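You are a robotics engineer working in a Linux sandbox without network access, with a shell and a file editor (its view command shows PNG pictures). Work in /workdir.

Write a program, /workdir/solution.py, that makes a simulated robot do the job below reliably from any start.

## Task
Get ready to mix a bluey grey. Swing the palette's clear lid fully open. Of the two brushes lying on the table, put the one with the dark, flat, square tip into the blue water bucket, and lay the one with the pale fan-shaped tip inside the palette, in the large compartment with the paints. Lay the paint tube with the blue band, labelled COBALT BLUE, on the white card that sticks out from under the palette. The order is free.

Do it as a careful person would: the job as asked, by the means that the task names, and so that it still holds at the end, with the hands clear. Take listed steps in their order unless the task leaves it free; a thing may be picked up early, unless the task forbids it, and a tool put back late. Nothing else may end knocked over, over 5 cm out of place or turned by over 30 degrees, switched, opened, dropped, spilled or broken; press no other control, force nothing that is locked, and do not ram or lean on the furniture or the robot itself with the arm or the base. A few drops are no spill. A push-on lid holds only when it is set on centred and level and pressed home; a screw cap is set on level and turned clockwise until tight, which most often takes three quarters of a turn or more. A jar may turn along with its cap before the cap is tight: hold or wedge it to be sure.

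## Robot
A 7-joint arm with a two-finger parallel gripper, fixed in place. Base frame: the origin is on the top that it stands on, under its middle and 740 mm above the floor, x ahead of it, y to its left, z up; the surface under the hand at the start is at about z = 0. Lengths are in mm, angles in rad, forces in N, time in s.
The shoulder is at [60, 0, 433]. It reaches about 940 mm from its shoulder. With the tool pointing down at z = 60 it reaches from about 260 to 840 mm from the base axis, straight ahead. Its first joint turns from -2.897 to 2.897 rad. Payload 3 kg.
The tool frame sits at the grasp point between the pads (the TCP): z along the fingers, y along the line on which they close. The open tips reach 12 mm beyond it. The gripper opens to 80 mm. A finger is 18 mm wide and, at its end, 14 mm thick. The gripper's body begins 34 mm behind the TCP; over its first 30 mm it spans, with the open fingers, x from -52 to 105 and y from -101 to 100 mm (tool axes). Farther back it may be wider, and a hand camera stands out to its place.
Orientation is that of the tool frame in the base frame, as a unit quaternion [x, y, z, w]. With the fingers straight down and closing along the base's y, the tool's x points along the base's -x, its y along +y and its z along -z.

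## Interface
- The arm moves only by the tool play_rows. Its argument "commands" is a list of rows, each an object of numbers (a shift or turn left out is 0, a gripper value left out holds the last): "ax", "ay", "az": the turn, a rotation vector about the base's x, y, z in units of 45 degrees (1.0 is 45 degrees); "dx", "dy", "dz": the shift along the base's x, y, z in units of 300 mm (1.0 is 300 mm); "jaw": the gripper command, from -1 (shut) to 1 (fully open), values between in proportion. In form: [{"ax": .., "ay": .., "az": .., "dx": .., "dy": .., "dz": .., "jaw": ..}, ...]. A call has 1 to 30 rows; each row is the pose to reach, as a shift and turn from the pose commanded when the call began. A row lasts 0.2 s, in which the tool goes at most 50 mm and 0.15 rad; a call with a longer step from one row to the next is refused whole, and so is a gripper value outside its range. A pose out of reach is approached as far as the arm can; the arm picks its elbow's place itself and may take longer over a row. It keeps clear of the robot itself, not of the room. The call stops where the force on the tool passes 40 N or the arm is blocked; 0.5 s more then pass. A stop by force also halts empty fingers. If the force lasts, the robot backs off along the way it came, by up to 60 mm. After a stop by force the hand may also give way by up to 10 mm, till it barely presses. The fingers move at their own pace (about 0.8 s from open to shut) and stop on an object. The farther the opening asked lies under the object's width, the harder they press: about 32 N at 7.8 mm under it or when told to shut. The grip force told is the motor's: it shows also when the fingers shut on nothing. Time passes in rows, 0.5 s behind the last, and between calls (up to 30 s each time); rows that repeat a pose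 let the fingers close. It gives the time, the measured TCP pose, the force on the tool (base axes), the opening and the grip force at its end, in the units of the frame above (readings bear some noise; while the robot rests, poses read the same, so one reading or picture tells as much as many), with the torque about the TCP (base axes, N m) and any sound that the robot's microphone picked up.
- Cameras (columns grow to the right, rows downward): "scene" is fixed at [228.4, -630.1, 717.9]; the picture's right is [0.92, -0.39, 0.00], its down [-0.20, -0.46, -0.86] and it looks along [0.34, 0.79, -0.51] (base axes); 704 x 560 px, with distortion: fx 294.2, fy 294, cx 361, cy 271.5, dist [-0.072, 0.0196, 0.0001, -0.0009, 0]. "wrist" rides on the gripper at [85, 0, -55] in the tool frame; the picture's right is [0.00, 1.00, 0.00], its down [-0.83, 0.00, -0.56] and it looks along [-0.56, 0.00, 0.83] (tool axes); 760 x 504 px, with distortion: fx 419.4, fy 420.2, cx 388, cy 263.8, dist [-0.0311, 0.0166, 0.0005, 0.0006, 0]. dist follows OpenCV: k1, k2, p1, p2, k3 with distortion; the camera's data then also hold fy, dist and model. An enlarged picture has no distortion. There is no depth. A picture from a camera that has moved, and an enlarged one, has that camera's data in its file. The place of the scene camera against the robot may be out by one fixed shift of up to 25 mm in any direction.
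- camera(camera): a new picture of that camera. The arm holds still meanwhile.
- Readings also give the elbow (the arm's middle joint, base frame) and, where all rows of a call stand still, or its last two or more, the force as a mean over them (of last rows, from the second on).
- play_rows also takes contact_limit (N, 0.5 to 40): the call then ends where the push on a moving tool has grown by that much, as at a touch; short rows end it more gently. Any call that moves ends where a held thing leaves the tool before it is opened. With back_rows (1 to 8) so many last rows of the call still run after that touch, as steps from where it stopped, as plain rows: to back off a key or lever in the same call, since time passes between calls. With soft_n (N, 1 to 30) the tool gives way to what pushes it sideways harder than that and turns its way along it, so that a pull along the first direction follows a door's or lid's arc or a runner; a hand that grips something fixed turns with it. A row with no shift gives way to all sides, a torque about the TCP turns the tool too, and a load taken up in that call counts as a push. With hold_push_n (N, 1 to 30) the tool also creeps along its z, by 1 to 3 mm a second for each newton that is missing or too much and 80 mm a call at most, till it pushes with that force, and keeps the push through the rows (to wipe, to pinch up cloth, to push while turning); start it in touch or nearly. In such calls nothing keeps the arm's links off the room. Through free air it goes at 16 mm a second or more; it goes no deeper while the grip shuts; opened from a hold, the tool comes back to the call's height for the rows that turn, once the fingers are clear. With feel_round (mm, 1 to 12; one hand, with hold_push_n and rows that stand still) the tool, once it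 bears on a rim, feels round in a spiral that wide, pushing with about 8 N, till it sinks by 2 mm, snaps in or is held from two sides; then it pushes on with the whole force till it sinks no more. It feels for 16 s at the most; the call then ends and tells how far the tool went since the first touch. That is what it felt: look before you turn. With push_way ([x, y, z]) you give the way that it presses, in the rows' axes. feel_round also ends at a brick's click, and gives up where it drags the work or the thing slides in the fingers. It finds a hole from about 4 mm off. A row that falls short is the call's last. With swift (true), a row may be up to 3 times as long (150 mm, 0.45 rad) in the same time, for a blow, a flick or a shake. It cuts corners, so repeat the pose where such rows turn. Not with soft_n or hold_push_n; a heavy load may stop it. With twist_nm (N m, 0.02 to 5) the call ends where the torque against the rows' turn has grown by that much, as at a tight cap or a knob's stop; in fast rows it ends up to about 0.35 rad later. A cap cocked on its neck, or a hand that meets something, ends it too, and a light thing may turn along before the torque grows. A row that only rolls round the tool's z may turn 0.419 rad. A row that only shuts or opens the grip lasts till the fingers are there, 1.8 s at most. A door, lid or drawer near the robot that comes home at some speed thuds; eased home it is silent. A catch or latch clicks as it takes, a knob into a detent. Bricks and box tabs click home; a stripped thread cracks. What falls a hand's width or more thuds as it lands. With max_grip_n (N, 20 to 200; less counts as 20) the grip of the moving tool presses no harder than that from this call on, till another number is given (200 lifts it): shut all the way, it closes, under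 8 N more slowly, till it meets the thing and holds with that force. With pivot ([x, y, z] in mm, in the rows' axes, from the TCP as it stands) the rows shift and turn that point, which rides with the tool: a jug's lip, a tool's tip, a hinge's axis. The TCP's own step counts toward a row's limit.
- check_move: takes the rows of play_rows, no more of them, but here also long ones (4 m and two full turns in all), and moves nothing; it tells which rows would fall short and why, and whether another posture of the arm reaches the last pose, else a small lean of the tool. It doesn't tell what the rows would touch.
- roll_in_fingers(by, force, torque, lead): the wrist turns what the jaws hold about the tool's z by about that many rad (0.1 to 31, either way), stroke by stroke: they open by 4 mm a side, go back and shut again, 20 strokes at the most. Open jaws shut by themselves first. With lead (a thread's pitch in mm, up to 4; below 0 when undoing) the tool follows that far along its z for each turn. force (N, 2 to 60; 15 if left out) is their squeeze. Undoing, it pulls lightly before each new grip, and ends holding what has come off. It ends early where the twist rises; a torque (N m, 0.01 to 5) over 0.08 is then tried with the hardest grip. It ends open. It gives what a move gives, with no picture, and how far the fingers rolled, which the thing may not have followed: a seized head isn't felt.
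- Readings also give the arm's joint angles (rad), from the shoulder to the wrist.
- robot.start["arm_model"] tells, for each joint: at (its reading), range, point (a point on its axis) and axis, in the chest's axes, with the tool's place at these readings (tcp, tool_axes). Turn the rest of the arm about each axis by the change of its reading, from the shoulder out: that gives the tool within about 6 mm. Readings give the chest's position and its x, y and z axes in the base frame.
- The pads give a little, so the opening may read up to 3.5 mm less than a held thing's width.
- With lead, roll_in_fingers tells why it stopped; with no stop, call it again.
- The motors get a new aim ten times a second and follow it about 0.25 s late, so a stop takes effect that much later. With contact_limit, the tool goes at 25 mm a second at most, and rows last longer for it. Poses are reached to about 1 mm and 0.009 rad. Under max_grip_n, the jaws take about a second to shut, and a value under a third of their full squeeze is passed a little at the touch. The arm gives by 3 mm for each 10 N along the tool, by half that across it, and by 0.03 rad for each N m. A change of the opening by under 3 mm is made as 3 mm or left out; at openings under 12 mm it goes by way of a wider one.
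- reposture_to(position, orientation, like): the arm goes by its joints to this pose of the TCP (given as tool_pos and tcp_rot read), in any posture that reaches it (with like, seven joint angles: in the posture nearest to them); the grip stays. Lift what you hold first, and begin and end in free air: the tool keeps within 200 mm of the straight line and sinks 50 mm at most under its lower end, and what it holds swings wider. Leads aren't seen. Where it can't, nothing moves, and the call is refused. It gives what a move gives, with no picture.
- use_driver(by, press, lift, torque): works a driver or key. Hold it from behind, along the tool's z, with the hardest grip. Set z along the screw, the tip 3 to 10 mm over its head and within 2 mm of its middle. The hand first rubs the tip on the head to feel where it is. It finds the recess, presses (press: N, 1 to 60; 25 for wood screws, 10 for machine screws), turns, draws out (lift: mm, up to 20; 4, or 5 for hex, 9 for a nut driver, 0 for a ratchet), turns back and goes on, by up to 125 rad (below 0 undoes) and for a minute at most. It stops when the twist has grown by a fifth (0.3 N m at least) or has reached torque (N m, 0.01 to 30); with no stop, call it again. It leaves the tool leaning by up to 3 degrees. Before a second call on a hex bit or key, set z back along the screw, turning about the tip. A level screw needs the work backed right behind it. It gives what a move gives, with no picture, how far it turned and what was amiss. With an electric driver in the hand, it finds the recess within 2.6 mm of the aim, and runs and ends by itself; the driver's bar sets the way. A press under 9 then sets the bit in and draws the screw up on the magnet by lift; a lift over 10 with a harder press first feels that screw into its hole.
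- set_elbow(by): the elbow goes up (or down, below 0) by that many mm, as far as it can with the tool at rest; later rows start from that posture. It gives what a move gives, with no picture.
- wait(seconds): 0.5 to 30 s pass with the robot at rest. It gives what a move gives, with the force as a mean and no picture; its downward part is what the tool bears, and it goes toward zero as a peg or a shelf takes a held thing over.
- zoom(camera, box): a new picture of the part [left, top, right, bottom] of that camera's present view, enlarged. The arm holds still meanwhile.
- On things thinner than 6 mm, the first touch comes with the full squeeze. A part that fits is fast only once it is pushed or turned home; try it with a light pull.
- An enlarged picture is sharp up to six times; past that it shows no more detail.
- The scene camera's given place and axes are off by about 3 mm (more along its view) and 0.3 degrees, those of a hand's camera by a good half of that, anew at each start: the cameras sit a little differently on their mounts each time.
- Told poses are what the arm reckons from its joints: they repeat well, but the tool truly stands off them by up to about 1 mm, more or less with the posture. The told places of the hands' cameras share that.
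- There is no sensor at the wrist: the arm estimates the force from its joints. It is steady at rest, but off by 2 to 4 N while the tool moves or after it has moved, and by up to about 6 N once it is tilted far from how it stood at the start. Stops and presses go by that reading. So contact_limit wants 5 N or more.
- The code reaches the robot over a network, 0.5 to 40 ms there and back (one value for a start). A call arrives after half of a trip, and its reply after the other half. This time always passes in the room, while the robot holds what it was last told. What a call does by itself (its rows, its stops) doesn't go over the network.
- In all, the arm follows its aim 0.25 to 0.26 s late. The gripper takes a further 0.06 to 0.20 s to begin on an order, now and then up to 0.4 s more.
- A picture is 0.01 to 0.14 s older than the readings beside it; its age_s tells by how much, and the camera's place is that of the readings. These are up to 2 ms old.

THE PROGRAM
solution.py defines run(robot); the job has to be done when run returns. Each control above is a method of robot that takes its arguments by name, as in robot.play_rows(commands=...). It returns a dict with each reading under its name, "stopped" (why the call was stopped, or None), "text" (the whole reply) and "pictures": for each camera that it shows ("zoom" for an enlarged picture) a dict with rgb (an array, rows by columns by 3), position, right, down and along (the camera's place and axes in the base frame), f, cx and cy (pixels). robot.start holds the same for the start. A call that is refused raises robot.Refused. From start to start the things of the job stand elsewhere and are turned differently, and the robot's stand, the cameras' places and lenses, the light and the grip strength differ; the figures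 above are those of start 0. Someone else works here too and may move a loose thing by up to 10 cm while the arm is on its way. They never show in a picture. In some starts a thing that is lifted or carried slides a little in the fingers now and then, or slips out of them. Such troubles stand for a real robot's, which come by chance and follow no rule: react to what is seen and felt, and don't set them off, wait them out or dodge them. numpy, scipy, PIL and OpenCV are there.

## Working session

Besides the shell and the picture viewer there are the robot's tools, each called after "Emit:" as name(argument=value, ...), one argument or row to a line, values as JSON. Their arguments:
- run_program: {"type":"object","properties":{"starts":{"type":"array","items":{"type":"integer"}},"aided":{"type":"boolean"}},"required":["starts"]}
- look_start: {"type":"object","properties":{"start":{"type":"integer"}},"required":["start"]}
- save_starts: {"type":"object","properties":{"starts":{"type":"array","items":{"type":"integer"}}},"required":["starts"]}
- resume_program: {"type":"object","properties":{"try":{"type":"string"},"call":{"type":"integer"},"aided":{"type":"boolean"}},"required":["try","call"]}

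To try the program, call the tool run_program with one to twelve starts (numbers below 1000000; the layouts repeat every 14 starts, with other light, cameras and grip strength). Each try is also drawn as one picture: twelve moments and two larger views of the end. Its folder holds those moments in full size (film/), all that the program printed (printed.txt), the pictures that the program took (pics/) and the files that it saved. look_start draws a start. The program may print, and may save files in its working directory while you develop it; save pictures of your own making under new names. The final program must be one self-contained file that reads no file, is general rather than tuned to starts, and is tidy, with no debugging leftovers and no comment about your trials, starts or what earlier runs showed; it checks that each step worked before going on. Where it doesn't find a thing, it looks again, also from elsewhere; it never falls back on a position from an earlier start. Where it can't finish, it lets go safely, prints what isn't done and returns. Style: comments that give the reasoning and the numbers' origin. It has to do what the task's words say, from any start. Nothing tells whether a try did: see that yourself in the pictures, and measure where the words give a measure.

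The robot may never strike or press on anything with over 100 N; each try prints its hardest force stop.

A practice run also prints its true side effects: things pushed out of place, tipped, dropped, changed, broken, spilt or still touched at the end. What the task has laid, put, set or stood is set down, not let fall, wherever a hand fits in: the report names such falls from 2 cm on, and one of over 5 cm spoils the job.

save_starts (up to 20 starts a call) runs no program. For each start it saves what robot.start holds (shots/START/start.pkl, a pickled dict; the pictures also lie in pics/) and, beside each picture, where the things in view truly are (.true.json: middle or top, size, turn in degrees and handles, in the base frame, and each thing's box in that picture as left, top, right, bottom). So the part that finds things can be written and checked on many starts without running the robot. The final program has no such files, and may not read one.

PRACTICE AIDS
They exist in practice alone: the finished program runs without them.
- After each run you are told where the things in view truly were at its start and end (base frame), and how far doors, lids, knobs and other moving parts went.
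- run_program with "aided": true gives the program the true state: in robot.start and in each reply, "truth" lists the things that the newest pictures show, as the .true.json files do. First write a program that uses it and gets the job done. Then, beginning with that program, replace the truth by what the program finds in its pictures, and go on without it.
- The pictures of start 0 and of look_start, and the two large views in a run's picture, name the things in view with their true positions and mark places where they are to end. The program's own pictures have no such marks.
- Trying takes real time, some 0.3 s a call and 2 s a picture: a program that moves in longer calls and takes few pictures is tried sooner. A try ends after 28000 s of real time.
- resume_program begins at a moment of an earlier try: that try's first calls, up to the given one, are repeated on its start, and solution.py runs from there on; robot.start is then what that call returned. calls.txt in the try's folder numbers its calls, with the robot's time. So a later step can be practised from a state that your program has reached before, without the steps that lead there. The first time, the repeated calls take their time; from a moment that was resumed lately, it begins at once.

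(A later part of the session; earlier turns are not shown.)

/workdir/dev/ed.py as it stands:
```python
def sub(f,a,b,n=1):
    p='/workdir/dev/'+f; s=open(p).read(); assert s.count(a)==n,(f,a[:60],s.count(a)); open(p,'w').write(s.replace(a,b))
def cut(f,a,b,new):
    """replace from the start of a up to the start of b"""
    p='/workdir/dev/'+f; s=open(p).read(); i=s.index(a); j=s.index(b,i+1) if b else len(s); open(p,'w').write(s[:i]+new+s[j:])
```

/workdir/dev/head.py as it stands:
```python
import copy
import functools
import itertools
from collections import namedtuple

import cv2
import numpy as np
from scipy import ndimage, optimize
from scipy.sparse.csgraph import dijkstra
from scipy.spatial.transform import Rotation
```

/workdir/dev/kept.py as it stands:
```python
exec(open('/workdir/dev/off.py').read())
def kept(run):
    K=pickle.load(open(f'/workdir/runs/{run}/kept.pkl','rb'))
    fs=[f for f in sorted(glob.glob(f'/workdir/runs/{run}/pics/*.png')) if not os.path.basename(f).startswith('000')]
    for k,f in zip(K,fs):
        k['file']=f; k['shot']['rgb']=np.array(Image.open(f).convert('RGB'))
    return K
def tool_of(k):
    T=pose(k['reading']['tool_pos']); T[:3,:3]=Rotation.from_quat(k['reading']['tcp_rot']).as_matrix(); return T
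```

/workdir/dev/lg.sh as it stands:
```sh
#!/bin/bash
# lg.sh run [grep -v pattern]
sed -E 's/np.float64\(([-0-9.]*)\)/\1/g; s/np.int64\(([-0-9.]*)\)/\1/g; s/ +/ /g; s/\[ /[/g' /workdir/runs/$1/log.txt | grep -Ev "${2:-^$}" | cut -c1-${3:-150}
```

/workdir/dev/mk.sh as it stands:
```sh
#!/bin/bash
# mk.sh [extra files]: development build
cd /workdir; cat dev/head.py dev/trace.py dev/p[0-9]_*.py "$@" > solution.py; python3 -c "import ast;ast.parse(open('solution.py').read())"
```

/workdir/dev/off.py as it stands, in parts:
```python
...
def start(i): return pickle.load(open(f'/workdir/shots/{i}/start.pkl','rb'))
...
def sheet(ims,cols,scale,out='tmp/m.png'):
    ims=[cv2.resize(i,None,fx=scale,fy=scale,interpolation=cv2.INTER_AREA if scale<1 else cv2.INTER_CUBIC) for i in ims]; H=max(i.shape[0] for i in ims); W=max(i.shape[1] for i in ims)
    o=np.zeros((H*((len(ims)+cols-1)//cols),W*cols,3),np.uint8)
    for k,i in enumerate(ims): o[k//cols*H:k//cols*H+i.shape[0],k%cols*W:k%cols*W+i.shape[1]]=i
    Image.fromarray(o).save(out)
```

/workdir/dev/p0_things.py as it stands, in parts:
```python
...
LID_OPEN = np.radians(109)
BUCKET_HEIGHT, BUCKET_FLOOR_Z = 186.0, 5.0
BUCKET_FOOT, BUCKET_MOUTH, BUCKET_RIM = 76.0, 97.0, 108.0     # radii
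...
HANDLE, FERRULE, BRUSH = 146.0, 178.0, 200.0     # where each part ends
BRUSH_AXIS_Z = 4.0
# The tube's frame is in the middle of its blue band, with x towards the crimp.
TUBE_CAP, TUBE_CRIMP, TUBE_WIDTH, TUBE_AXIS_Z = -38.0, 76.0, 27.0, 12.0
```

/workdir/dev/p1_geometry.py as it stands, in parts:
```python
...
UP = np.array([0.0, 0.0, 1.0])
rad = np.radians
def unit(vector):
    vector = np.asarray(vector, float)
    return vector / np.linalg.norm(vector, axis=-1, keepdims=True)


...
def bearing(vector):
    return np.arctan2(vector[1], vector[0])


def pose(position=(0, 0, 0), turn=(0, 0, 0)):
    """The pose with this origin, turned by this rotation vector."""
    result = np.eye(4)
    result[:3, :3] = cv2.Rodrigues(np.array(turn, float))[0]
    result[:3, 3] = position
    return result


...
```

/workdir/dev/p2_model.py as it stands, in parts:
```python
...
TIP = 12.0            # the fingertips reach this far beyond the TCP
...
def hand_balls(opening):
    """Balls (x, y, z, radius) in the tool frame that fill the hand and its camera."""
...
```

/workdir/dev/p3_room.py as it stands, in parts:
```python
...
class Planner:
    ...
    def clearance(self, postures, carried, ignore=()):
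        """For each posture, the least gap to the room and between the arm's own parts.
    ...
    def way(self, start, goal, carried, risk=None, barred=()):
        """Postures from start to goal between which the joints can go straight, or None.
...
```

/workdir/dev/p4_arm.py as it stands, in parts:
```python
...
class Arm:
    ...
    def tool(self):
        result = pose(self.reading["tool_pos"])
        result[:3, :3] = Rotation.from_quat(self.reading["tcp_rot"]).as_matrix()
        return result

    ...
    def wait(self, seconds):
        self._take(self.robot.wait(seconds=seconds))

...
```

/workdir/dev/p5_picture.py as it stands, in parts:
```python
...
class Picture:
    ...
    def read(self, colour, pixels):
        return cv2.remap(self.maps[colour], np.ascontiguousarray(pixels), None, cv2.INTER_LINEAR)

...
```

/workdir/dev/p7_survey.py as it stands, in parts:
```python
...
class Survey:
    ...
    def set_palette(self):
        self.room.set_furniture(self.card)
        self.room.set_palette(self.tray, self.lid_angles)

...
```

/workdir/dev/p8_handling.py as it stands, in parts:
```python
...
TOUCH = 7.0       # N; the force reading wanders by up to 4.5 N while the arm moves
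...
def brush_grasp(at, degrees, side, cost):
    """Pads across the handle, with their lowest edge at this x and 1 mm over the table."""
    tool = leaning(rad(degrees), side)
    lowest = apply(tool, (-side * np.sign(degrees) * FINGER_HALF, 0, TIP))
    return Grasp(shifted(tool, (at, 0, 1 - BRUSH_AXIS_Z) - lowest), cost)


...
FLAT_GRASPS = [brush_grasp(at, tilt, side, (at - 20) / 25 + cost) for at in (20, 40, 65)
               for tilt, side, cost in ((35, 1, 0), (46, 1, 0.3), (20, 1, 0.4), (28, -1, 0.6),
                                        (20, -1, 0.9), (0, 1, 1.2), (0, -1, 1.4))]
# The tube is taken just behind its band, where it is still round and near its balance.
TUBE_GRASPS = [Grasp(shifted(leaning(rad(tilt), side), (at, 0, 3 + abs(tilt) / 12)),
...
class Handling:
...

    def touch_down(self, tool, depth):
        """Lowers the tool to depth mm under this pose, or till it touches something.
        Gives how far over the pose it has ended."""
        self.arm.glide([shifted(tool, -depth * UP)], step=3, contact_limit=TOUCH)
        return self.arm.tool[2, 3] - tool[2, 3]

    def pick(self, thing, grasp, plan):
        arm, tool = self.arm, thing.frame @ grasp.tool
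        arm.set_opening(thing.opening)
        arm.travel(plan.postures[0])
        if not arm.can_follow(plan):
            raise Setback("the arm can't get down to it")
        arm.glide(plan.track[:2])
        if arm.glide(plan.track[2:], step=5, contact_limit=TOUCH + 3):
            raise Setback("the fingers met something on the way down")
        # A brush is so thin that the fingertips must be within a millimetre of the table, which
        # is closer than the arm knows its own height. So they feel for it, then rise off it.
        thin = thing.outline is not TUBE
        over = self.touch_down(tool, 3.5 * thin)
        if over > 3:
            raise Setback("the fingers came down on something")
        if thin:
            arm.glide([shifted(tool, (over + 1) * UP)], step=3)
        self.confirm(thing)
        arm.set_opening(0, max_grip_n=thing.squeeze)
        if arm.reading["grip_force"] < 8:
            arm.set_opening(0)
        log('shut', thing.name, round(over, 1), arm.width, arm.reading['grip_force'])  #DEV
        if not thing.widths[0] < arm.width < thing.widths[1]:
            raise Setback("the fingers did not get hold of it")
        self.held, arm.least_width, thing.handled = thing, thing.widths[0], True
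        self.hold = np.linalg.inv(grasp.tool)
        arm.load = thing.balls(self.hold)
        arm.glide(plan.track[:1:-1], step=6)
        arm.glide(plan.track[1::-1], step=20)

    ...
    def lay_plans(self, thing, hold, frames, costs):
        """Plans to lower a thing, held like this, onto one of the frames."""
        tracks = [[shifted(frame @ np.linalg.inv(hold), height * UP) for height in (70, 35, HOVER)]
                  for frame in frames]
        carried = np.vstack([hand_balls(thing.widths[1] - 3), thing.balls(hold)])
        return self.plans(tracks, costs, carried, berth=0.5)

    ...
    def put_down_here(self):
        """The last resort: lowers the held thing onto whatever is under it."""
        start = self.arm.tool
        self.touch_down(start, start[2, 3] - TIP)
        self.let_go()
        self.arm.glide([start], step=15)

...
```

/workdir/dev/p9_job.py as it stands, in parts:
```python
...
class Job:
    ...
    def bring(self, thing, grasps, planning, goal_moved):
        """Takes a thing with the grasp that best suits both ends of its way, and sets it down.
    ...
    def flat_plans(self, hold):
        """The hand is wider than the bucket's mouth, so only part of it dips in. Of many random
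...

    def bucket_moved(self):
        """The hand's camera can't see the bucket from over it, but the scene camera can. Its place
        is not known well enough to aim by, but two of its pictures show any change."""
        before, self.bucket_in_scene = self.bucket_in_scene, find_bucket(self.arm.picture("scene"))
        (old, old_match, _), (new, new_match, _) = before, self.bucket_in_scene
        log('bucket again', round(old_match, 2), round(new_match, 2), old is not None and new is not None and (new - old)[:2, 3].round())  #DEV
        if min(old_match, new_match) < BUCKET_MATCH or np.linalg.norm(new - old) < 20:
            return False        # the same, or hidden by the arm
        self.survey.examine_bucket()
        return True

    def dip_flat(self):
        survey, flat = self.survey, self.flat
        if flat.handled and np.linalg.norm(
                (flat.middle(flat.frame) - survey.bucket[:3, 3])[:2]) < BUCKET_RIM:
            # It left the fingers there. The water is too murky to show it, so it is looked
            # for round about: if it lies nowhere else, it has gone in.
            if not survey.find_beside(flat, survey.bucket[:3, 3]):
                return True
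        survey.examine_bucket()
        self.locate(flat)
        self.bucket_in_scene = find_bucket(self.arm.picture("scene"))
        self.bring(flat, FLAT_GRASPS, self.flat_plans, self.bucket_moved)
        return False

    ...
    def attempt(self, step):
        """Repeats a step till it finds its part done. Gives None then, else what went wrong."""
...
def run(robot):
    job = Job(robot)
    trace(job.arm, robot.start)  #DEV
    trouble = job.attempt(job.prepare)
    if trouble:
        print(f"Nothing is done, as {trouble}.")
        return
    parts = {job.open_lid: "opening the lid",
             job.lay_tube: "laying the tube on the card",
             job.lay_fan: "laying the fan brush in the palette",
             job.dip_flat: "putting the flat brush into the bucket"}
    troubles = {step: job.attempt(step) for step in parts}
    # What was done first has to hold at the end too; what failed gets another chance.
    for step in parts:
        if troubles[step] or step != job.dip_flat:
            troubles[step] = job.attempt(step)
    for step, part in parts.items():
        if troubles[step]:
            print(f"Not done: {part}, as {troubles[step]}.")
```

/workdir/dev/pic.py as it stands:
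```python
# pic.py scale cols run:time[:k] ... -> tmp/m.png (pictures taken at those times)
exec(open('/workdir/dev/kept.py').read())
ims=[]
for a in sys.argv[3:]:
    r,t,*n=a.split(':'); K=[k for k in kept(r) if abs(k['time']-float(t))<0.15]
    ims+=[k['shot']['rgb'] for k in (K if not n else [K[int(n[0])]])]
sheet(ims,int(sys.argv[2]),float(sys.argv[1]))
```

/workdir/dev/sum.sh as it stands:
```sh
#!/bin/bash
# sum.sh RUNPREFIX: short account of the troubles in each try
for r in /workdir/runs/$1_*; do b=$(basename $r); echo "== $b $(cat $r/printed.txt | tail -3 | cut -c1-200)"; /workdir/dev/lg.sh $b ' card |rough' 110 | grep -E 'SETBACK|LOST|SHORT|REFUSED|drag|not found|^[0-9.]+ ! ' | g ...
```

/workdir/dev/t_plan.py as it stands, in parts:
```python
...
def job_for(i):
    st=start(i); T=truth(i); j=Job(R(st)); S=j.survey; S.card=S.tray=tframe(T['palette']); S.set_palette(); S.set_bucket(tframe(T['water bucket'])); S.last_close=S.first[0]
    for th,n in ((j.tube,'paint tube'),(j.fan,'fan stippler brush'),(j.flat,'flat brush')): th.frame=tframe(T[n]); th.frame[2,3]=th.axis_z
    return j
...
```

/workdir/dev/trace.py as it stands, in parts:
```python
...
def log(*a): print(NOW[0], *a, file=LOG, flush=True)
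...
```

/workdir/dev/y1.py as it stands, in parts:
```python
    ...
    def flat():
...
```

Emit:
run_program(
  starts=[99,100,101,103,104,105],
  aided=true,
)

```text
start 99: the program ran to its end; ended at 191 s after 140 calls; force stops 1, the hardest at 40 N; side effects: none; picture: runs/025_start99/film.png
truly, at the start (base frame, mm): palette lid middle [622.0, -43.0, 197.0], turned to 0.3 degrees (shut 0.0, open 109.0); flat brush middle [519.0, -379.0, 5.0], turned 119.0 degrees; water bucket middle [878.0, -218.0, 93.0], turned -139.0 degrees; fan stippler brush middle [155.0, -175.0, 4.0], turned -116.0 degrees; palette top [624.0, -41.0, 158.0], turned -130.0 degrees; paint tube middle [265.0, 159.0, 8.0], turned -135.0 degrees; test board middle [595.0, -22.0, 151.0], turned -130.0 degrees
truly, at the end (base frame, mm): palette lid middle [741.0, 97.0, 265.0], turned to 109.0 degrees (shut 0.0, open 109.0); water bucket middle [878.0, -218.0, 93.0], turned -139.0 degrees; fan stippler brush middle [634.0, -34.0, 162.0], turned -44.0 degrees; palette top [624.0, -41.0, 158.0], turned -130.0 degrees; paint tube middle [471.0, 82.0, 161.0], turned -41.0 degrees; test board middle [595.0, -22.0, 151.0], turned -130.0 degrees; palette middle [624.0, -41.0, 169.0], turned -130.0 degrees; rigger brush middle [720.0, -137.0, 174.0], turned 50.0 degrees; round brush middle [720.0, -123.0, 161.0], turned 50.0 degrees; detail brush middle [733.0, -138.0, 161.0], turned 50.0 degrees; upper paint drawer middle [583.0, -39.0, 95.0], slid to 0.0 (shut 0.0, open 155.0); tube cap middle [435.0, 41.0, 168.0], turned -41.0 degrees; paint chest middle [605.0, -14.0, 74.0], turned -130.0 degrees; lower paint drawer middle [583.0, -39.0, 29.0], slid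 to 0.0 (shut 0.0, open 155.0); easel frame middle [900.0, 61.0, 537.0], turned to 0.0 degrees (shut 0.0, open 7.0); canvas middle [892.0, 38.0, 638.0], turned -130.0 degrees
truly, parts that move: palette lid turns from 0 (shut) to 109 (open) degrees: 0.3 at the start, 0.3 to 109 on the way, 109 at the end; easel frame turns from 0 (shut) to 7 (open) degrees: 0 at the start, 0 to 0 on the way, 0 at the end; upper paint drawer slides from 0 (shut) to 155 (open) mm: 0 at the start, 0 to 0 on the way, 0 at the end; lower paint drawer slides from 0 (shut) to 155 (open) mm: 0 at the start, 0 to 0 on the way, 0 at the end; bucket handle turns from -36 (shut) to 100 (open) degrees: -36 at the start, -36 to -36 on the way, -36 at the end; water mister trigger turns from 0 (shut) to 20 (open) degrees: -0 at the start, -0 to -0 on the way, -0 at the end

start 100: the program ran to its end; ended at 206 s after 149 calls; force stops 0; side effects: none; picture: runs/025_start100/film.png
truly, at the start (base frame, mm): palette lid middle [622.0, -43.0, 197.0], turned to 0.3 degrees (shut 0.0, open 109.0); flat brush middle [657.0, -518.0, 5.0], turned 17.0 degrees; water bucket middle [882.0, -201.0, 93.0], turned -130.0 degrees; fan stippler brush middle [390.0, -350.0, 4.0], turned 53.0 degrees; palette top [624.0, -41.0, 158.0], turned -130.0 degrees; paint tube middle [265.0, 159.0, 8.0], turned -135.0 degrees; test board middle [595.0, -22.0, 151.0], turned -130.0 degrees; strut wing nut middle [773.0, 256.0, 363.0], turned to 0.0 degrees (shut 0.0, open 180.0); canvas middle [892.0, 38.0, 638.0], turned -130.0 degrees; easel frame middle [900.0, 61.0, 537.0], turned to 0.0 degrees (shut 0.0, open 7.0)
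truly, at the end (base frame, mm): palette lid middle [741.0, 96.0, 265.0], turned to 109.0 degrees (shut 0.0, open 109.0); water bucket middle [882.0, -201.0, 93.0], turned -130.0 degrees; fan stippler brush middle [625.0, -32.0, 162.0], turned -39.0 degrees; palette top [624.0, -41.0, 158.0], turned -130.0 degrees; paint tube middle [468.0, 80.0, 161.0], turned 138.0 degrees; test board middle [595.0, -22.0, 151.0], turned -130.0 degrees; palette middle [624.0, -41.0, 169.0], turned -130.0 degrees; rigger brush middle [720.0, -138.0, 174.0], turned 50.0 degrees; round brush middle [720.0, -123.0, 161.0], turned 50.0 degrees; detail brush middle [732.0, -138.0, 161.0], turned 50.0 degrees; upper paint drawer middle [583.0, -39.0, 95.0], slid to 0.0 (shut 0.0, open 155.0); tube cap middle [432.0, 39.0, 168.0], turned 138.0 degrees; paint chest middle [605.0, -14.0, 74.0], turned -130.0 degrees; lower paint drawer middle [583.0, -39.0, 29.0], slid to 0.0 (shut 0.0, open 155.0); easel frame middle [900.0, 61.0, 537.0], turned to 0.0 degrees (shut 0.0, open 7.0)
truly, parts that move: palette lid turns from 0 (shut) to 109 (open) degrees: 0.3 at the start, 0.3 to 109 on the way, 109 at the end; strut wing nut turns from 0 (shut) to 180 (open) degrees: 0 at the start, 0 to 0 on the way, 0 at the end; easel frame turns from 0 (shut) to 7 (open) degrees: 0 at the start, 0 to 0 on the way, 0 at the end; upper paint drawer slides from 0 (shut) to 155 (open) mm: 0 at the start, 0 to 0 on the way, 0 at the end; lower paint drawer slides from 0 (shut) to 155 (open) mm: 0 at the start, 0 to 0 on the way, 0 at the end; bucket handle turns from -36 (shut) to 100 (open) degrees: -36 at the start, -36 to -36 on the way, -36 at the end

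start 101: the program ran to its end; ended at 251 s after 183 calls; force stops 0; side effects: none; picture: runs/025_start101/film.png
truly, at the start (base frame, mm): palette lid middle [409.0, -471.0, 197.0], turned to 0.3 degrees (shut 0.0, open 109.0); flat brush middle [87.0, -666.0, 5.0], turned 175.0 degrees; water bucket middle [481.0, -766.0, 93.0], turned -175.0 degrees; fan stippler brush middle [-3.0, -326.0, 4.0], turned 66.0 degrees; palette top [412.0, -471.0, 158.0], turned -175.0 degrees; paint tube middle [300.0, -76.0, 8.0], turned -180.0 degrees; test board middle [405.0, -437.0, 151.0], turned -175.0 degrees
truly, at the end (base frame, mm): palette lid middle [592.0, -456.0, 265.0], turned to 109.0 degrees (shut 0.0, open 109.0); flat brush middle [427.0, -735.0, 98.0], turned -38.0 degrees; water bucket middle [481.0, -766.0, 93.0], turned -175.0 degrees; fan stippler brush middle [419.0, -464.0, 162.0], turned -84.0 degrees; palette top [412.0, -471.0, 158.0], turned -175.0 degrees; paint tube middle [394.0, -274.0, 161.0], turned -85.0 degrees; test board middle [405.0, -437.0, 151.0], turned -175.0 degrees; palette middle [412.0, -471.0, 169.0], turned -175.0 degrees; rigger brush middle [411.0, -607.0, 174.0], turned 5.0 degrees; round brush middle [422.0, -596.0, 161.0], turned 5.0 degrees; detail brush middle [420.0, -616.0, 161.0], turned 5.0 degrees; upper paint drawer middle [384.0, -441.0, 95.0], slid to 0.0 (shut 0.0, open 155.0); tube cap middle [339.0, -278.0, 168.0], turned -85.0 degrees; paint chest middle [417.0, -438.0, 74.0], turned -175.0 degrees; easel frame middle [679.0, -594.0, 537.0], turned to 0.0 degrees (shut 0.0, open 7.0)
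truly, parts that move: palette lid turns from 0 (shut) to 109 (open) degrees: 0.3 at the start, 0.3 to 109 on the way, 109 at the end; easel frame turns from 0 (shut) to 7 (open) degrees: 0 at the start, 0 to 0 on the way, 0 at the end; upper paint drawer slides from 0 (shut) to 155 (open) mm: 0 at the start, 0 to 0 on the way, 0 at the end; bucket handle turns from -36 (shut) to 100 (open) degrees: -36 at the start, -36 to -36 on the way, -36 at the end; lower paint drawer slides from 0 (shut) to 155 (open) mm: 0 at the start, 0 to 0 on the way, 0 at the end

start 103: the program ran to its end; ended at 192 s after 133 calls; force stops 0; side effects: none; picture: runs/025_start103/film.png
truly, at the start (base frame, mm): palette lid middle [409.0, -471.0, 197.0], turned to 0.3 degrees (shut 0.0, open 109.0); flat brush middle [91.0, -551.0, 5.0], turned 148.0 degrees; water bucket middle [342.0, -774.0, 93.0], turned -88.0 degrees; fan stippler brush middle [94.0, -311.0, 4.0], turned 171.0 degrees; palette top [412.0, -471.0, 158.0], turned -175.0 degrees; paint tube middle [300.0, -76.0, 8.0], turned -180.0 degrees; test board middle [405.0, -437.0, 151.0], turned -175.0 degrees
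truly, at the end (base frame, mm): palette lid middle [592.0, -456.0, 265.0], turned to 109.0 degrees (shut 0.0, open 109.0); water bucket middle [342.0, -774.0, 93.0], turned -88.0 degrees; fan stippler brush middle [421.0, -465.0, 162.0], turned -84.0 degrees; palette top [412.0, -471.0, 158.0], turned -175.0 degrees; paint tube middle [393.0, -272.0, 161.0], turned -87.0 degrees; test board middle [405.0, -437.0, 151.0], turned -175.0 degrees; palette middle [412.0, -471.0, 169.0], turned -175.0 degrees; rigger brush middle [412.0, -607.0, 174.0], turned 5.0 degrees; round brush middle [422.0, -596.0, 161.0], turned 5.0 degrees; detail brush middle [420.0, -616.0, 161.0], turned 5.0 degrees; upper paint drawer middle [384.0, -441.0, 95.0], slid to 0.0 (shut 0.0, open 155.0); tube cap middle [338.0, -275.0, 168.0], turned -87.0 degrees; paint chest middle [417.0, -438.0, 74.0], turned -175.0 degrees; lower paint drawer middle [384.0, -441.0, 29.0], slid to 0.0 (shut 0.0, open 155.0); bucket handle middle [425.0, -771.0, 110.0], turned to -36.0 degrees (shut -36.0, open 100.0); easel frame middle [679.0, -594.0, 537.0], turned to 0.0 degrees (shut 0.0, open 7.0)
truly, parts that move: palette lid turns from 0 (shut) to 109 (open) degrees: 0.3 at the start, 0.3 to 109 on the way, 109 at the end; easel frame turns from 0 (shut) to 7 (open) degrees: 0 at the start, 0 to 0 on the way, 0 at the end; upper paint drawer slides from 0 (shut) to 155 (open) mm: 0 at the start, 0 to 0 on the way, 0 at the end; lower paint drawer slides from 0 (shut) to 155 (open) mm: 0 at the start, 0 to 0 on the way, 0 at the end; bucket handle turns from -36 (shut) to 100 (open) degrees: -36 at the start, -36 to -36 on the way, -36 at the end

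start 104: the program ran to its end; ended at 226 s after 164 calls; force stops 0; side effects: none; picture: runs/025_start104/film.png
truly, at the start (base frame, mm): palette lid middle [622.0, -43.0, 197.0], turned to 0.3 degrees (shut 0.0, open 109.0); flat brush middle [633.0, -358.0, 5.0], turned -53.0 degrees; water bucket middle [882.0, -201.0, 93.0], turned -130.0 degrees; fan stippler brush middle [285.0, -152.0, 4.0], turned 168.0 degrees; palette top [624.0, -41.0, 158.0], turned -130.0 degrees; paint tube middle [265.0, 159.0, 8.0], turned -135.0 degrees; test board middle [595.0, -22.0, 151.0], turned -130.0 degrees; strut wing nut middle [773.0, 256.0, 363.0], turned to 0.0 degrees (shut 0.0, open 180.0)
truly, at the end (base frame, mm): palette lid middle [741.0, 97.0, 265.0], turned to 109.0 degrees (shut 0.0, open 109.0); flat brush middle [815.0, -215.0, 100.0], turned 25.0 degrees; water bucket middle [882.0, -201.0, 93.0], turned -130.0 degrees; fan stippler brush middle [627.0, -32.0, 162.0], turned -39.0 degrees; palette top [625.0, -41.0, 158.0], turned -130.0 degrees; paint tube middle [472.0, 84.0, 161.0], turned -42.0 degrees; test board middle [595.0, -22.0, 151.0], turned -130.0 degrees; palette middle [625.0, -41.0, 169.0], turned -130.0 degrees; rigger brush middle [721.0, -137.0, 174.0], turned 50.0 degrees; round brush middle [720.0, -122.0, 161.0], turned 50.0 degrees; detail brush middle [733.0, -138.0, 161.0], turned 50.0 degrees; upper paint drawer middle [583.0, -39.0, 95.0], slid to 0.0 (shut 0.0, open 155.0); tube cap middle [435.0, 43.0, 168.0], turned -42.0 degrees; paint chest middle [605.0, -14.0, 74.0], turned -130.0 degrees; lower paint drawer middle [583.0, -39.0, 29.0], slid to 0.0 (shut 0.0, open 155.0); easel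 frame middle [900.0, 61.0, 537.0], turned to 0.0 degrees (shut 0.0, open 7.0)
truly, parts that move: palette lid turns from 0 (shut) to 109 (open) degrees: 0.3 at the start, 0.3 to 109 on the way, 109 at the end; strut wing nut turns from 0 (shut) to 180 (open) degrees: 0 at the start, 0 to 0 on the way, 0 at the end; easel frame turns from 0 (shut) to 7 (open) degrees: 0 at the start, 0 to 0 on the way, 0 at the end; upper paint drawer slides from 0 (shut) to 155 (open) mm: 0 at the start, 0 to 0 on the way, 0 at the end; lower paint drawer slides from 0 (shut) to 155 (open) mm: 0 at the start, 0 to 0 on the way, 0 at the end; bucket handle turns from -36 (shut) to 100 (open) degrees: -36 at the start, -36 to -36 on the way, -36 at the end

start 105: the program ran to its end; ended at 185 s after 130 calls; force stops 0; side effects: none; picture: runs/025_start105/film.png
truly, at the start (base frame, mm): palette lid middle [587.0, -8.0, 197.0], turned to 0.3 degrees (shut 0.0, open 109.0); flat brush middle [453.0, -403.0, 5.0], turned 88.0 degrees; water bucket middle [846.0, -166.0, 93.0], turned -130.0 degrees; fan stippler brush middle [265.0, -165.0, 4.0], turned 31.0 degrees; palette top [588.0, -6.0, 158.0], turned -130.0 degrees; paint tube middle [230.0, 194.0, 8.0], turned -135.0 degrees; test board middle [560.0, 13.0, 151.0], turned -130.0 degrees; rigger brush middle [685.0, -102.0, 187.0], turned 50.0 degrees; canvas middle [856.0, 73.0, 638.0], turned -130.0 degrees; easel frame middle [865.0, 96.0, 537.0], turned to 0.0 degrees (shut 0.0, open 7.0); palette middle [588.0, -6.0, 169.0], turned -130.0 degrees; round brush middle [684.0, -88.0, 161.0], turned 50.0 degrees; detail brush middle [697.0, -103.0, 161.0], turned 50.0 degrees
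truly, at the end (base frame, mm): palette lid middle [705.0, 132.0, 265.0], turned to 109.0 degrees (shut 0.0, open 109.0); flat brush middle [781.0, -188.0, 101.0], turned 39.0 degrees; water bucket middle [846.0, -166.0, 93.0], turned -130.0 degrees; fan stippler brush middle [589.0, 4.0, 162.0], turned -39.0 degrees; palette top [589.0, -6.0, 158.0], turned -130.0 degrees; paint tube middle [434.0, 120.0, 161.0], turned -42.0 degrees; test board middle [560.0, 13.0, 151.0], turned -130.0 degrees; palette middle [589.0, -6.0, 169.0], turned -130.0 degrees; rigger brush middle [684.0, -102.0, 174.0], turned 50.0 degrees; round brush middle [684.0, -87.0, 161.0], turned 50.0 degrees; detail brush middle [697.0, -103.0, 161.0], turned 50.0 degrees; upper paint drawer middle [548.0, -4.0, 95.0], slid to 0.0 (shut 0.0, open 155.0); tube cap middle [397.0, 79.0, 168.0], turned -42.0 degrees; paint chest middle [569.0, 21.0, 74.0], turned -130.0 degrees; lower paint drawer middle [548.0, -4.0, 29.0], slid to 0.0 (shut 0.0, open 155.0); easel frame middle [865.0, 96.0, 537.0], turned to 0.0 degrees (shut 0.0, open 7.0)
truly, parts that move: palette lid turns from 0 (shut) to 109 (open) degrees: 0.3 at the start, 0.3 to 109 on the way, 109 at the end; easel frame turns from 0 (shut) to 7 (open) degrees: 0 at the start, 0 to 0 on the way, 0 at the end; upper paint drawer slides from 0 (shut) to 155 (open) mm: 0 at the start, 0 to 0 on the way, 0 at the end; lower paint drawer slides from 0 (shut) to 155 (open) mm: 0 at the start, 0 to 0 on the way, 0 at the end; bucket handle turns from -36 (shut) to 100 (open) degrees: -36 at the start, -36 to -36 on the way, -36 at the end
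```

```bash
cd /workdir; dev/sum.sh 025 110; for s in 99 100 103; do dev/lg.sh 025_start$s ' card |rough|dip gap| tray .* yaw' 130 | grep -E 'lowered|flat br' | tail -3; done
```

```text
== 025_start100 
60.8 tube SLIP;
== 025_start101 
61.6 tube SLIP;
== 025_start103 

== 025_start104 

== 025_start105 

== 025_start99 
38.9 not found paint tube [];101.3 ! stopped in row 3: the force on the tool passed its limit at {} [142.3, -200.6, 12.7] [1.1, 1.3, -1.2] ;
169.9 MOVE flat br [890 -254 111] -> [926 -257 96] -173.0 65
171.2 MOVE flat br [926 -257 96] -> [917 -243 85] -155.0 54
175.5 MOVE flat br [917 -243 85] -> [899 -232 67] -142.0 38
162.1 shut flat brush 0.2 4.2 37.3
183.6 lowered -0.9 err [1 1 3] yaw 173 pitch -90/90
185.7 MOVE flat br [838 -204 109] -> [887 -201 61] -175.0 34
168.3 MOVE flat br [316 -809 104] -> [333 -814 84] 128.0 53
169.6 MOVE flat br [333 -814 84] -> [331 -800 71] 134.0 41
174.1 MOVE flat br [331 -800 71] -> [339 -788 63] 141.0 35
```

```bash
cd /workdir; dev/lg.sh 025_start99 ' card |rough|dip gap| tray .* yaw' 200 | awk '$1>75 && $1<125' ; dev/lg.sh 025_start99 ' card | tray .* yaw' 200 | grep -E 'rough'; awk '$2>92 && $2<108' runs/025_start99/calls.txt | tr '\n' ';'; python3 dev/pic.py 0.6 2 025_start99:$(awk '$2>100 && /camera/{print $2; exit}' runs/025_start99/calls.txt)
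```

```text
75.8 lowered 0.4 err [-1 0 -2] yaw 2 pitch 0/83
83.7 found paint tube 0.6 err [-2 2 0] yaw 3 pitch 6/82
89.5 found fan brush 0.71 err [2 3 1] yaw 0 pitch 1/0
89.5 bring fan brush (28, 2.91, 0.95)
101.3 ! stopped in row 3: the force on the tool passed its limit at {} [142.3, -200.6, 12.7] [1.1, 1.3, -1.2] 29.7
102.0 confirm 0.62 0.67 0.62 0 err [2 3 0] yaw 0 pitch 0/0
103.0 shut fan brush -0.3 7.0 27.7
121.0 lowered 0.3 err [-3 1 -1] yaw -0 pitch -0/6
7.9 rough paint tube err [399 -210 161] yaw -149 pitch 0/82
7.9 rough fan brush err [8 12 0] yaw 1 pitch 0/0
7.9 rough flat brush err [0 -2 -1] yaw 0 pitch 0/0
64 93.3 s reposture_to;65 94.9 s reposture_to;66 96.3 s reposture_to;67 96.4 s check_move;68 97.5 s play_rows;69 100.0 s play_rows;70 101.3 s play_rows;71 102.0 s play_rows;72 102.0 s camera;73 103.0 s play_rows;74 104.1 s play_rows;75 105.9 s play_rows;76 107.6 s reposture_to;
```

View /workdir/tmp/m.png

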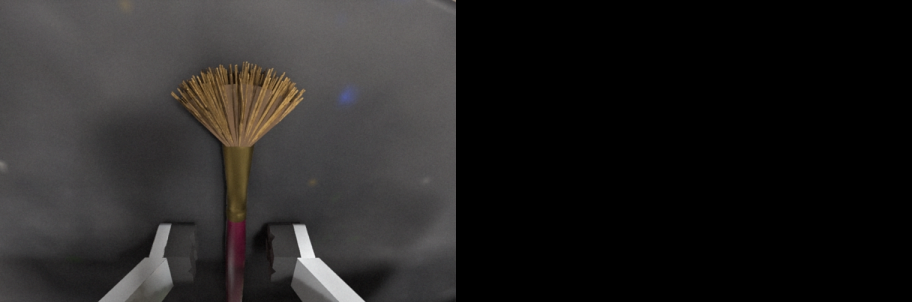

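```bash
cd /workdir; cat > tmp/e.py <<'E'
exec(open('/workdir/dev/ed.py').read())
sub('p8_handling.py','''    def touch_down(self, tool, depth):''','''    def touch_down(self, tool, depth, step=1.5):''')
sub('p8_handling.py','''-depth * UP)], step=3, contact_limit=TOUCH)''','''-depth * UP)], step, contact_limit=TOUCH)''')
sub('p8_handling.py','''self.touch_down(tool, 3.5 * thin)''','''self.touch_down(tool, 2.8 * thin)''')
sub('p8_handling.py','''self.touch_down(start, start[2, 3] - TIP)''','''self.touch_down(start, start[2, 3] - TIP, step=4)''')
sub('p9_job.py','''    # What was done first has to hold at the end too; what failed gets another chance.
    for step in parts:
        if troubles[step] or step != job.dip_flat:
            troubles[step] = job.attempt(step)
    for step, part in parts.items():
        if troubles[step]:
            print(f"Not done: {part}, as {troubles[step]}.")
''','''    # What was done first has to hold at the end too, and what failed gets another chance.
    for step, part in parts.items():
        trouble = job.attempt(step)
        if trouble:
            print(f"Not done: {part}, as {trouble}.")
''')
sub('p9_job.py','''    troubles = {step: job.attempt(step) for step in parts}
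''','''    for step in parts:
        job.attempt(step)
''')
E
python3 tmp/e.py; cat > tmp/a.py <<'E'
exec(open('/workdir/dev/t_plan.py').read().split("if __name__")[0])
j=job_for(11); K=j.arm.kinematics; print(K.points[0],K.shoulder,j.survey.bucket[:3,3],j.flat.frame[:3,3],j.flat.frame[:3,0],j.survey.card[:3,3])
rng=np.random.default_rng(0)
for z in (200,230,260,300,433):
    best=None
    def f(q):
        t=K.tool(q)[0]; return -(np.hypot(*(t[:2,3]-K.shoulder[:2])))+0.5*(t[2,3]-z)**2
    for k in range(6):
        r=optimize.minimize(f,np.r_[0,1.3,0,.5,rng.uniform(-2.5,2.5),rng.uniform(0,1),0],bounds=list(zip(K.low+.03,K.high-.03)))
        t=K.tool(r.x)[0]
        if k<3: print(z,round(-r.fun),r.x.round(2),t[:3,2].round(2))
sheet([start(11)['pictures'][c]['rgb'] for c in ('scene','wrist')],2,0.9)
E
python3 tmp/a.py
```

```text
[ 59.8   -0.09 433.1 ] [ 59.8   -0.09 433.1 ] [1094. -413.    0.] [ 785.94 -463.51    4.  ] [-1.   -0.03  0.  ] [ 836. -253.    0.]
200 915 [ 0.    1.6  -0.54  0.47 -0.    0.19 -0.24] [ 0.78 -0.31 -0.55]
200 915 [-0.    1.68 -0.94  0.46 -2.83  0.6  -1.07] [ 1.   -0.01  0.09]
200 915 [ 0.    1.68 -0.99  0.47 -0.    0.19  0.36] [ 0.75 -0.51 -0.42]
230 922 [ 0.    1.55 -0.31  0.44  2.78  0.58 -0.05] [0.97 0.22 0.07]
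230 922 [ 0.    1.56 -0.51  0.47 -0.    0.19 -0.24] [ 0.79 -0.3  -0.53]
230 920 [-0.    1.64 -0.84  0.38  0.98  0.32 -0.1 ] [ 0.77 -0.21 -0.6 ]
260 928 [-0.    1.53 -0.49  0.47 -0.    0.19 -0.24] [ 0.81 -0.29 -0.51]
260 928 [-0.    1.68 -1.27  0.47 -0.    0.19 -1.17] [ 0.77 -0.58 -0.27]
260 928 [ 0.    1.51 -0.27  0.47 -0.    0.19  0.15] [ 0.83 -0.16 -0.54]
300 935 [-0.    1.46 -0.11  0.47 -0.    0.19 -0.02] [ 0.86 -0.06 -0.51]
300 935 [ 0.    1.52 -0.75  0.46  2.83  0.6   0.29] [0.98 0.21 0.02]
300 935 [ 0.    1.46 -0.19  0.47 -0.    0.19 -0.14] [ 0.85 -0.12 -0.51]
433 944 [-0.    1.32  0.09  0.46 -2.83  0.6  -0.01] [ 0.92 -0.18  0.35]
433 944 [ 0.    1.37 -0.65  0.47 -0.    0.19 -0.2 ] [ 0.87 -0.37 -0.31]
433 944 [ 0.   -1.38 -2.37  0.46 -2.83  0.6   0.2 ] [-0.97  0.2   0.16]
```

View /workdir/tmp/m.png

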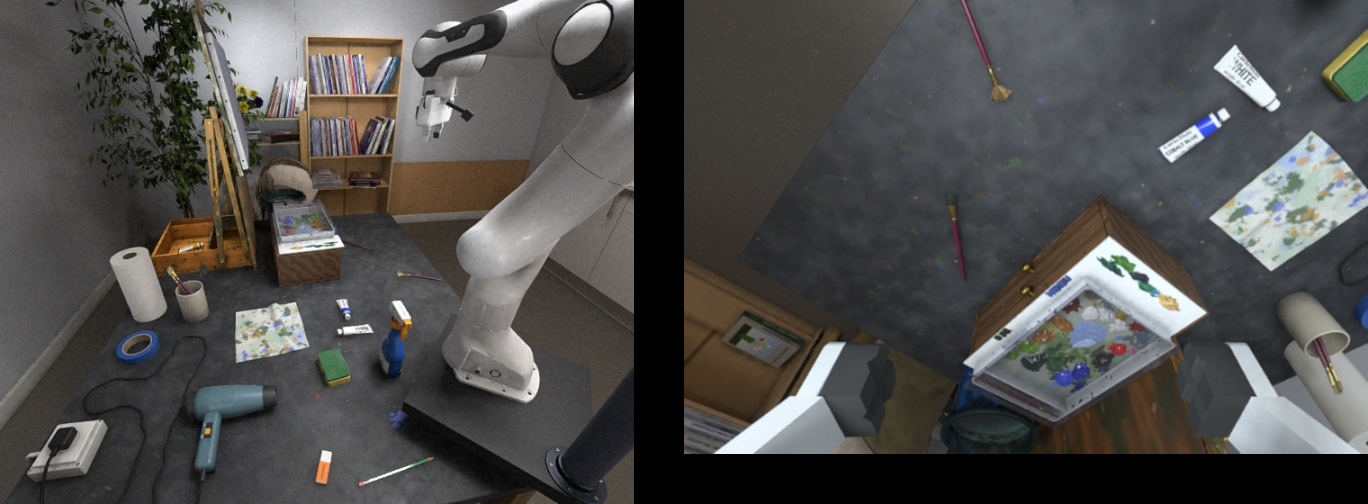

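```bash
cd /workdir; cat > tmp/e.py <<'E'
exec(open('/workdir/dev/ed.py').read())
sub('p8_handling.py','''# The tube is taken just behind''','''# For the longest reach it is taken by its very end, leaning as far as the table lets the hand.
END_GRASPS = [brush_grasp(9, 50, 1, 0)]
# The tube is taken just behind''')
sub('p9_job.py','''    def bucket_moved(self):''','''    def rim_plans(self, hold):
        """For a bucket that the hand can't get to: the brush is laid over the rim with its
        balance as far inside as the arm reaches, so that it tips in by itself."""
        centre = self.survey.bucket[:3, 3]
        outward = pose(centre + (BUCKET_HEIGHT + 5) * UP,
                       UP * bearing(centre - self.arm.kinematics.shoulder))
        ways = list(itertools.product((60, 45, 35, *range(28, 0, -3)), (-6, 0, 8, 20), (0, 15, -15)))
        frames = [outward @ pose((3 - BUCKET_RIM, 0, 0), (0, rad(dip), 0))
                  @ pose((inside - BALANCE, 0, dip / 4), (rad(roll), 0, 0)) for inside, dip, roll in ways]
        plans = self.handling.lay_plans(self.flat, hold, frames, [(60 - way[0]) / 3 for way in ways])
        log('rim', plans and (ways[plans[0].index], plans[0].postures[-1].round(2)))  #DEV
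        return plans

    def bucket_moved(self):''')
sub('p9_job.py','''        self.bring(flat, FLAT_GRASPS, self.flat_plans, self.bucket_moved)
''','''        if self.flat_plans(np.linalg.inv(FLAT_GRASPS[0].tool)):
            self.bring(flat, FLAT_GRASPS, self.flat_plans, self.bucket_moved)
        else:
            self.bring(flat, END_GRASPS, self.rim_plans, self.bucket_moved)
''')
sub('p0_things.py','''BRUSH_AXIS_Z = 4.0
''','''BALANCE = 112.0                                  # where it balances, by its shape
BRUSH_AXIS_Z = 4.0
''')
E
python3 tmp/e.py; cat > tmp/a.py <<'E'
exec(open('/workdir/dev/t_plan.py').read().split("if __name__")[0])
j=job_for(11); S=j.survey; H=j.handling; H.in_the_way=lambda *a:0
S.lid_angle=LID_OPEN; S.lid_angles=[LID_OPEN]; S.set_palette()
for g in (brush_grasp(9,50,1,0),brush_grasp(9,46,1,0),brush_grasp(20,35,1,0)):
    t0=time.time(); p=j.rim_plans(np.linalg.inv(g.tool)); print(open('tmp/log.txt').read().split('\n')[-2],time.time()-t0)
    if p: print(np.hypot(*(p[0].track[-1][:2,3]-(60,0))),p[0].track[-1][2,3],j.arm.planner.clearance(p[0].postures,hand_balls(20)))
E
python3 tmp/a.py
```

```text
0 rim ((13, 0, 0), array([-0.47,  1.49,  0.22,  0.57, -0.4 ,  0.23, -2.97])) 0.31560802459716797
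915.0219446099557 206.60785130430926 [69.35 38.11  8.63]
0 rim ((10, 0, 0), array([-0.48,  1.47,  0.25,  0.58, -0.4 ,  0.31, -2.99])) 0.2974107265472412
913.0492371989614 206.80995864855583 [69.35 38.15  8.66]
0 rim [] 0.29924511909484863
```

```bash
cd /workdir; dev/mk.sh
```

```text
(no output)
```

Emit:
run_program(
  starts=[11],
  aided=true,
)

```text
start 11: the program ran to its end; ended at 251 s after 185 calls; force stops 0; side effects: none; picture: runs/026_start11/film.png
truly, at the start (base frame, mm): palette lid middle [834.0, -256.0, 197.0], turned to 0.3 degrees (shut 0.0, open 109.0); flat brush middle [686.0, -467.0, 5.0], turned -178.0 degrees; water bucket middle [1094.0, -413.0, 93.0], turned -130.0 degrees; fan stippler brush middle [328.0, -399.0, 4.0], turned 20.0 degrees; palette top [836.0, -253.0, 158.0], turned -130.0 degrees; paint tube middle [477.0, -53.0, 8.0], turned -135.0 degrees; test board middle [807.0, -234.0, 151.0], turned -130.0 degrees
truly, at the end (base frame, mm): palette lid middle [953.0, -113.0, 265.0], turned to 109.0 degrees (shut 0.0, open 109.0); water bucket middle [1094.0, -413.0, 93.0], turned -130.0 degrees; fan stippler brush middle [834.0, -239.0, 162.0], turned -37.0 degrees; palette top [835.0, -250.0, 158.0], turned -131.0 degrees; paint tube middle [686.0, -124.0, 161.0], turned -42.0 degrees; test board middle [807.0, -234.0, 151.0], turned -130.0 degrees; rigger brush middle [931.0, -347.0, 174.0], turned 49.0 degrees; palette middle [835.0, -250.0, 169.0], turned -131.0 degrees; round brush middle [930.0, -332.0, 161.0], turned 49.0 degrees; detail brush middle [943.0, -348.0, 161.0], turned 49.0 degrees; easel frame middle [1112.0, -151.0, 537.0], turned to 0.0 degrees (shut 0.0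, open 7.0); upper paint drawer middle [796.0, -252.0, 95.0], slid to 0.0 (shut 0.0, open 155.0); canvas middle [1104.0, -174.0, 638.0], turned -130.0 degrees; paint chest middle [817.0, -227.0, 74.0], turned -130.0 degrees; lower paint drawer middle [796.0, -252.0, 29.0], slid to 0.0 (shut 0.0, open 155.0)
truly, parts that move: palette lid turns from 0 (shut) to 109 (open) degrees: 0.3 at the start, 0.3 to 109 on the way, 109 at the end; easel frame turns from 0 (shut) to 7 (open) degrees: 0 at the start, 0 to 0 on the way, 0 at the end; strut wing nut turns from 0 (shut) to 180 (open) degrees: 0 at the start, 0 to 0 on the way, 0 at the end; upper paint drawer slides from 0 (shut) to 155 (open) mm: 0 at the start, 0 to 0 on the way, 0 at the end; bucket handle turns from -36 (shut) to 100 (open) degrees: -36 at the start, -36 to -36 on the way, -36 at the end; lower paint drawer slides from 0 (shut) to 155 (open) mm: 0 at the start, 0 to 0 on the way, 0 at the end; water mister trigger turns from 0 (shut) to 20 (open) degrees: -0 at the start, -0 to -0 on the way, -0 at the end
```

```bash
cd /workdir; dev/lg.sh 026_start11 ' card |dip gap| tray .* yaw' 150 | head -70
```

```text
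10.1 calibrate [-0.9 -0.2] [2.12 2.06]
10.1 rough paint tube err [2 1 0] yaw -4 pitch 0/82
10.1 rough fan brush err [2 1 0] yaw -0 pitch 0/0
10.1 rough flat brush err [6 3 -1] yaw -1 pitch 0/0
10.1 lid (0, -40) 1.19
37.3 lid seen 110 0.63 1.0
42.9 found paint tube 0.87 err [0 2 -2] yaw -1 pitch -4/82
42.9 bring paint tube (1, 1.42, 1.75)
52.9 confirm 0.44 0.88 0.44 0 err [0 2 0] yaw -1 pitch 0/82
54.3 shut paint tube -0.1 26.5 15.9
67.3 lowered 0.1 err [-4 -3 -1] yaw 1 pitch -0/82
75.4 found paint tube 0.57 err [0 3 3] yaw 3 pitch 6/82
81.5 found fan brush 0.76 err [-1 0 1] yaw -0 pitch 0/0
81.5 bring fan brush (2, 2.37, 1.2)
93.9 confirm 0.49 0.64 0.49 0 err [-1 0 0] yaw -0 pitch 0/0
95.1 shut fan brush -0.5 7.6 30.9
113.3 lowered 1.1 err [2 -2 3] yaw -1 pitch -0/29
120.8 found fan brush 0.69 err [-1 3 0] yaw -0 pitch 1/0
123.9 bucket 0.49 1.0 err [-1 1 0] yaw 130 pitch 0/0
129.5 found flat brush 0.76 err [4 2 1] yaw -0 pitch 0/0
129.5 bring flat brush None
129.5 rim ((16, 0, 0), array([-0.45, 1.55, 0.21, 0.46, -0.32, 0.27, -3.03]))
141.1 confirm 0.58 0.66 0.58 0 err [4 2 -1] yaw -0 pitch 0/0
142.4 shut flat brush -0.3 8.4 31.1
153.1 lowered 0.2 err [3 -2 -1] yaw -0 pitch -0/0
163.0 bucket 0.43 1.0 err [0 1 0] yaw 130 pitch 0/0
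169.2 found flat brush 0.71 err [3 0 -1] yaw 0 pitch 1/0
169.2 rim ((13, 0, 0), array([-0.48, 1.48, 0.24, 0.59, -0.43, 0.22, -2.95]))
169.2 bring flat brush (0, 1.41, 18.79)
181.5 confirm 0.47 0.58 0.47 0 err [3 0 -1] yaw 0 pitch 0/0
183.5 shut flat brush -0.3 3.8 30.9
186.2 ! stopped in row 5: the held thing left the tool; the commande {} [447.1, -403.0, 95.8] [-0.8, 1.0, -1.0] 0.0
186.2 SETBACK dip_flat it slipped out of the fingers
191.4 bucket 0.41 1.0 err [2 1 0] yaw 130 pitch 0/0
197.7 found flat brush 0.7 err [4 0 0] yaw 0 pitch 1/0
197.7 rim ((13, 0, 0), array([-0.46, 1.53, 0.23, 0.5 , -0.37, 0.26, -3. ]))
197.7 bring flat brush (0, 1.41, 19.26)
209.1 confirm 0.52 0.58 0.52 0 err [4 0 -1] yaw 0 pitch 0/0
210.3 shut flat brush -0.2 3.8 30.9
213.0 rim ((13, 0, 0), array([-0.46, 1.53, 0.23, 0.5 , -0.37, 0.26, -3. ]))
222.5 bucket again 0.34 0.17 [-837. 629.]
227.3 lowered 0.5 err [-2 2 1] yaw 0 pitch -0/8
228.4 MOVE flat br [1000 -375 190] -> [1077 -400 77] -31.0 47
229.7 MOVE flat br [1077 -400 77] -> [1090 -409 61] -29.0 34
237.6 lid seen 109 0.59 1.0
244.3 found paint tube 0.56 err [0 3 6] yaw 2 pitch 4/82
247.8 found fan brush 0.67 err [-1 3 0] yaw -0 pitch 1/0
```

```bash
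cd /workdir; awk '$2>220 && $2<230' runs/026_start11/calls.txt | tr '\n' ';'; cat > tmp/x.py <<'E'

def run(robot):
    r=robot.wait(seconds=.5); p=np.array(r['tool_pos']); d=unit((p-(60,0,0))*(1,1,0)); back=float(open('/workdir/tmp/back').read())
    s=-back*d/300; n=8
    r=robot.play_rows(commands=[dict(dx=s[0]*k/n,dy=s[1]*k/n,dz=(207-p[2])/300*k/n) for k in range(1,n+1)]); print(r['tool_pos'])
    robot.play_rows(commands=[dict(jaw=-.55)]); robot.wait(seconds=1.5)
    robot.play_rows(commands=[dict(dz=k*.05) for k in range(1,6)])
    r=robot.camera(camera='wrist'); print([(t['centre'],t['tilt']) for t in r['truth'] if t['name']=='flat brush'])
E
echo 14 > tmp/back; sed -i "s#float(open('/workdir/tmp/back').read())#14#" tmp/x.py; dev/mk.sh tmp/x.py
```

```text
158 220.2 s reposture_to;159 221.3 s reposture_to;160 222.5 s reposture_to;161 222.5 s check_move;162 222.5 s camera;163 224.8 s play_rows;164 227.3 s play_rows;165 228.4 s play_rows;166 229.7 s wait;
```

Emit:
resume_program(
  try="026_start11",
  call=162,
  aided=true,
)

```text
start 11: the program ran to its end; ended at 230 s after 6 calls; force stops 0; side effects: none; picture: runs/027_start11/film.png
truly, at the start (base frame, mm): palette lid middle [834.0, -256.0, 197.0], turned to 0.3 degrees (shut 0.0, open 109.0); flat brush middle [686.0, -467.0, 5.0], turned -178.0 degrees; water bucket middle [1094.0, -413.0, 93.0], turned -130.0 degrees; fan stippler brush middle [328.0, -399.0, 4.0], turned 20.0 degrees; palette top [836.0, -253.0, 158.0], turned -130.0 degrees; paint tube middle [477.0, -53.0, 8.0], turned -135.0 degrees; test board middle [807.0, -234.0, 151.0], turned -130.0 degrees
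truly, at the end (base frame, mm): palette lid middle [953.0, -113.0, 265.0], turned to 109.0 degrees (shut 0.0, open 109.0); flat brush middle [989.0, -369.0, 189.0], turned -22.0 degrees; water bucket middle [1094.0, -413.0, 93.0], turned -130.0 degrees; fan stippler brush middle [834.0, -239.0, 162.0], turned -37.0 degrees; palette top [835.0, -250.0, 158.0], turned -131.0 degrees; paint tube middle [686.0, -124.0, 161.0], turned -42.0 degrees; test board middle [807.0, -234.0, 151.0], turned -130.0 degrees; rigger brush middle [931.0, -347.0, 174.0], turned 49.0 degrees; round brush middle [930.0, -332.0, 161.0], turned 49.0 degrees; detail brush middle [943.0, -348.0, 161.0], turned 49.0 degrees; palette middle [835.0, -250.0, 169.0], turned -131.0 degrees; paint chest middle [817.0, -227.0, 74.0], turned -130.0 degrees; bucket handle middle [1157.0, -467.0, 110.0], turned to -36.0 degrees (shut -36.0, open 100.0); easel frame middle [1112.0, -151.0, 537.0], turned to 0.0 degrees (shut 0.0, open 7.0); strut wing nut middle [985.0, 44.0, 363.0], turned to 0.0 degrees (shut 0.0, open 180.0); canvas middle [1104.0, -174.0, 638.0], turned -130.0 degrees
truly, parts that move: palette lid turns from 0 (shut) to 109 (open) degrees: 0.3 at the start, 0.3 to 109 on the way, 109 at the end; easel frame turns from 0 (shut) to 7 (open) degrees: 0 at the start, 0 to 0 on the way, 0 at the end; strut wing nut turns from 0 (shut) to 180 (open) degrees: 0 at the start, 0 to 0 on the way, 0 at the end; upper paint drawer slides from 0 (shut) to 155 (open) mm: 0 at the start, 0 to 0 on the way, 0 at the end; lower paint drawer slides from 0 (shut) to 155 (open) mm: 0 at the start, 0 to 0 on the way, 0 at the end; bucket handle turns from -36 (shut) to 100 (open) degrees: -36 at the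 start, -36 to -36 on the way, -36 at the end; water mister trigger turns from 0 (shut) to 20 (open) degrees: -0 at the start, -0 to -0 on the way, -0 at the end
[898.6, -332.7, 206.4]
[([989.0, -369.0, 189.0], 0)]
```

```bash
cd /workdir; sed -i "s#back=14#back=8#" tmp/x.py; dev/mk.sh tmp/x.py
```

```text
(no output)
```

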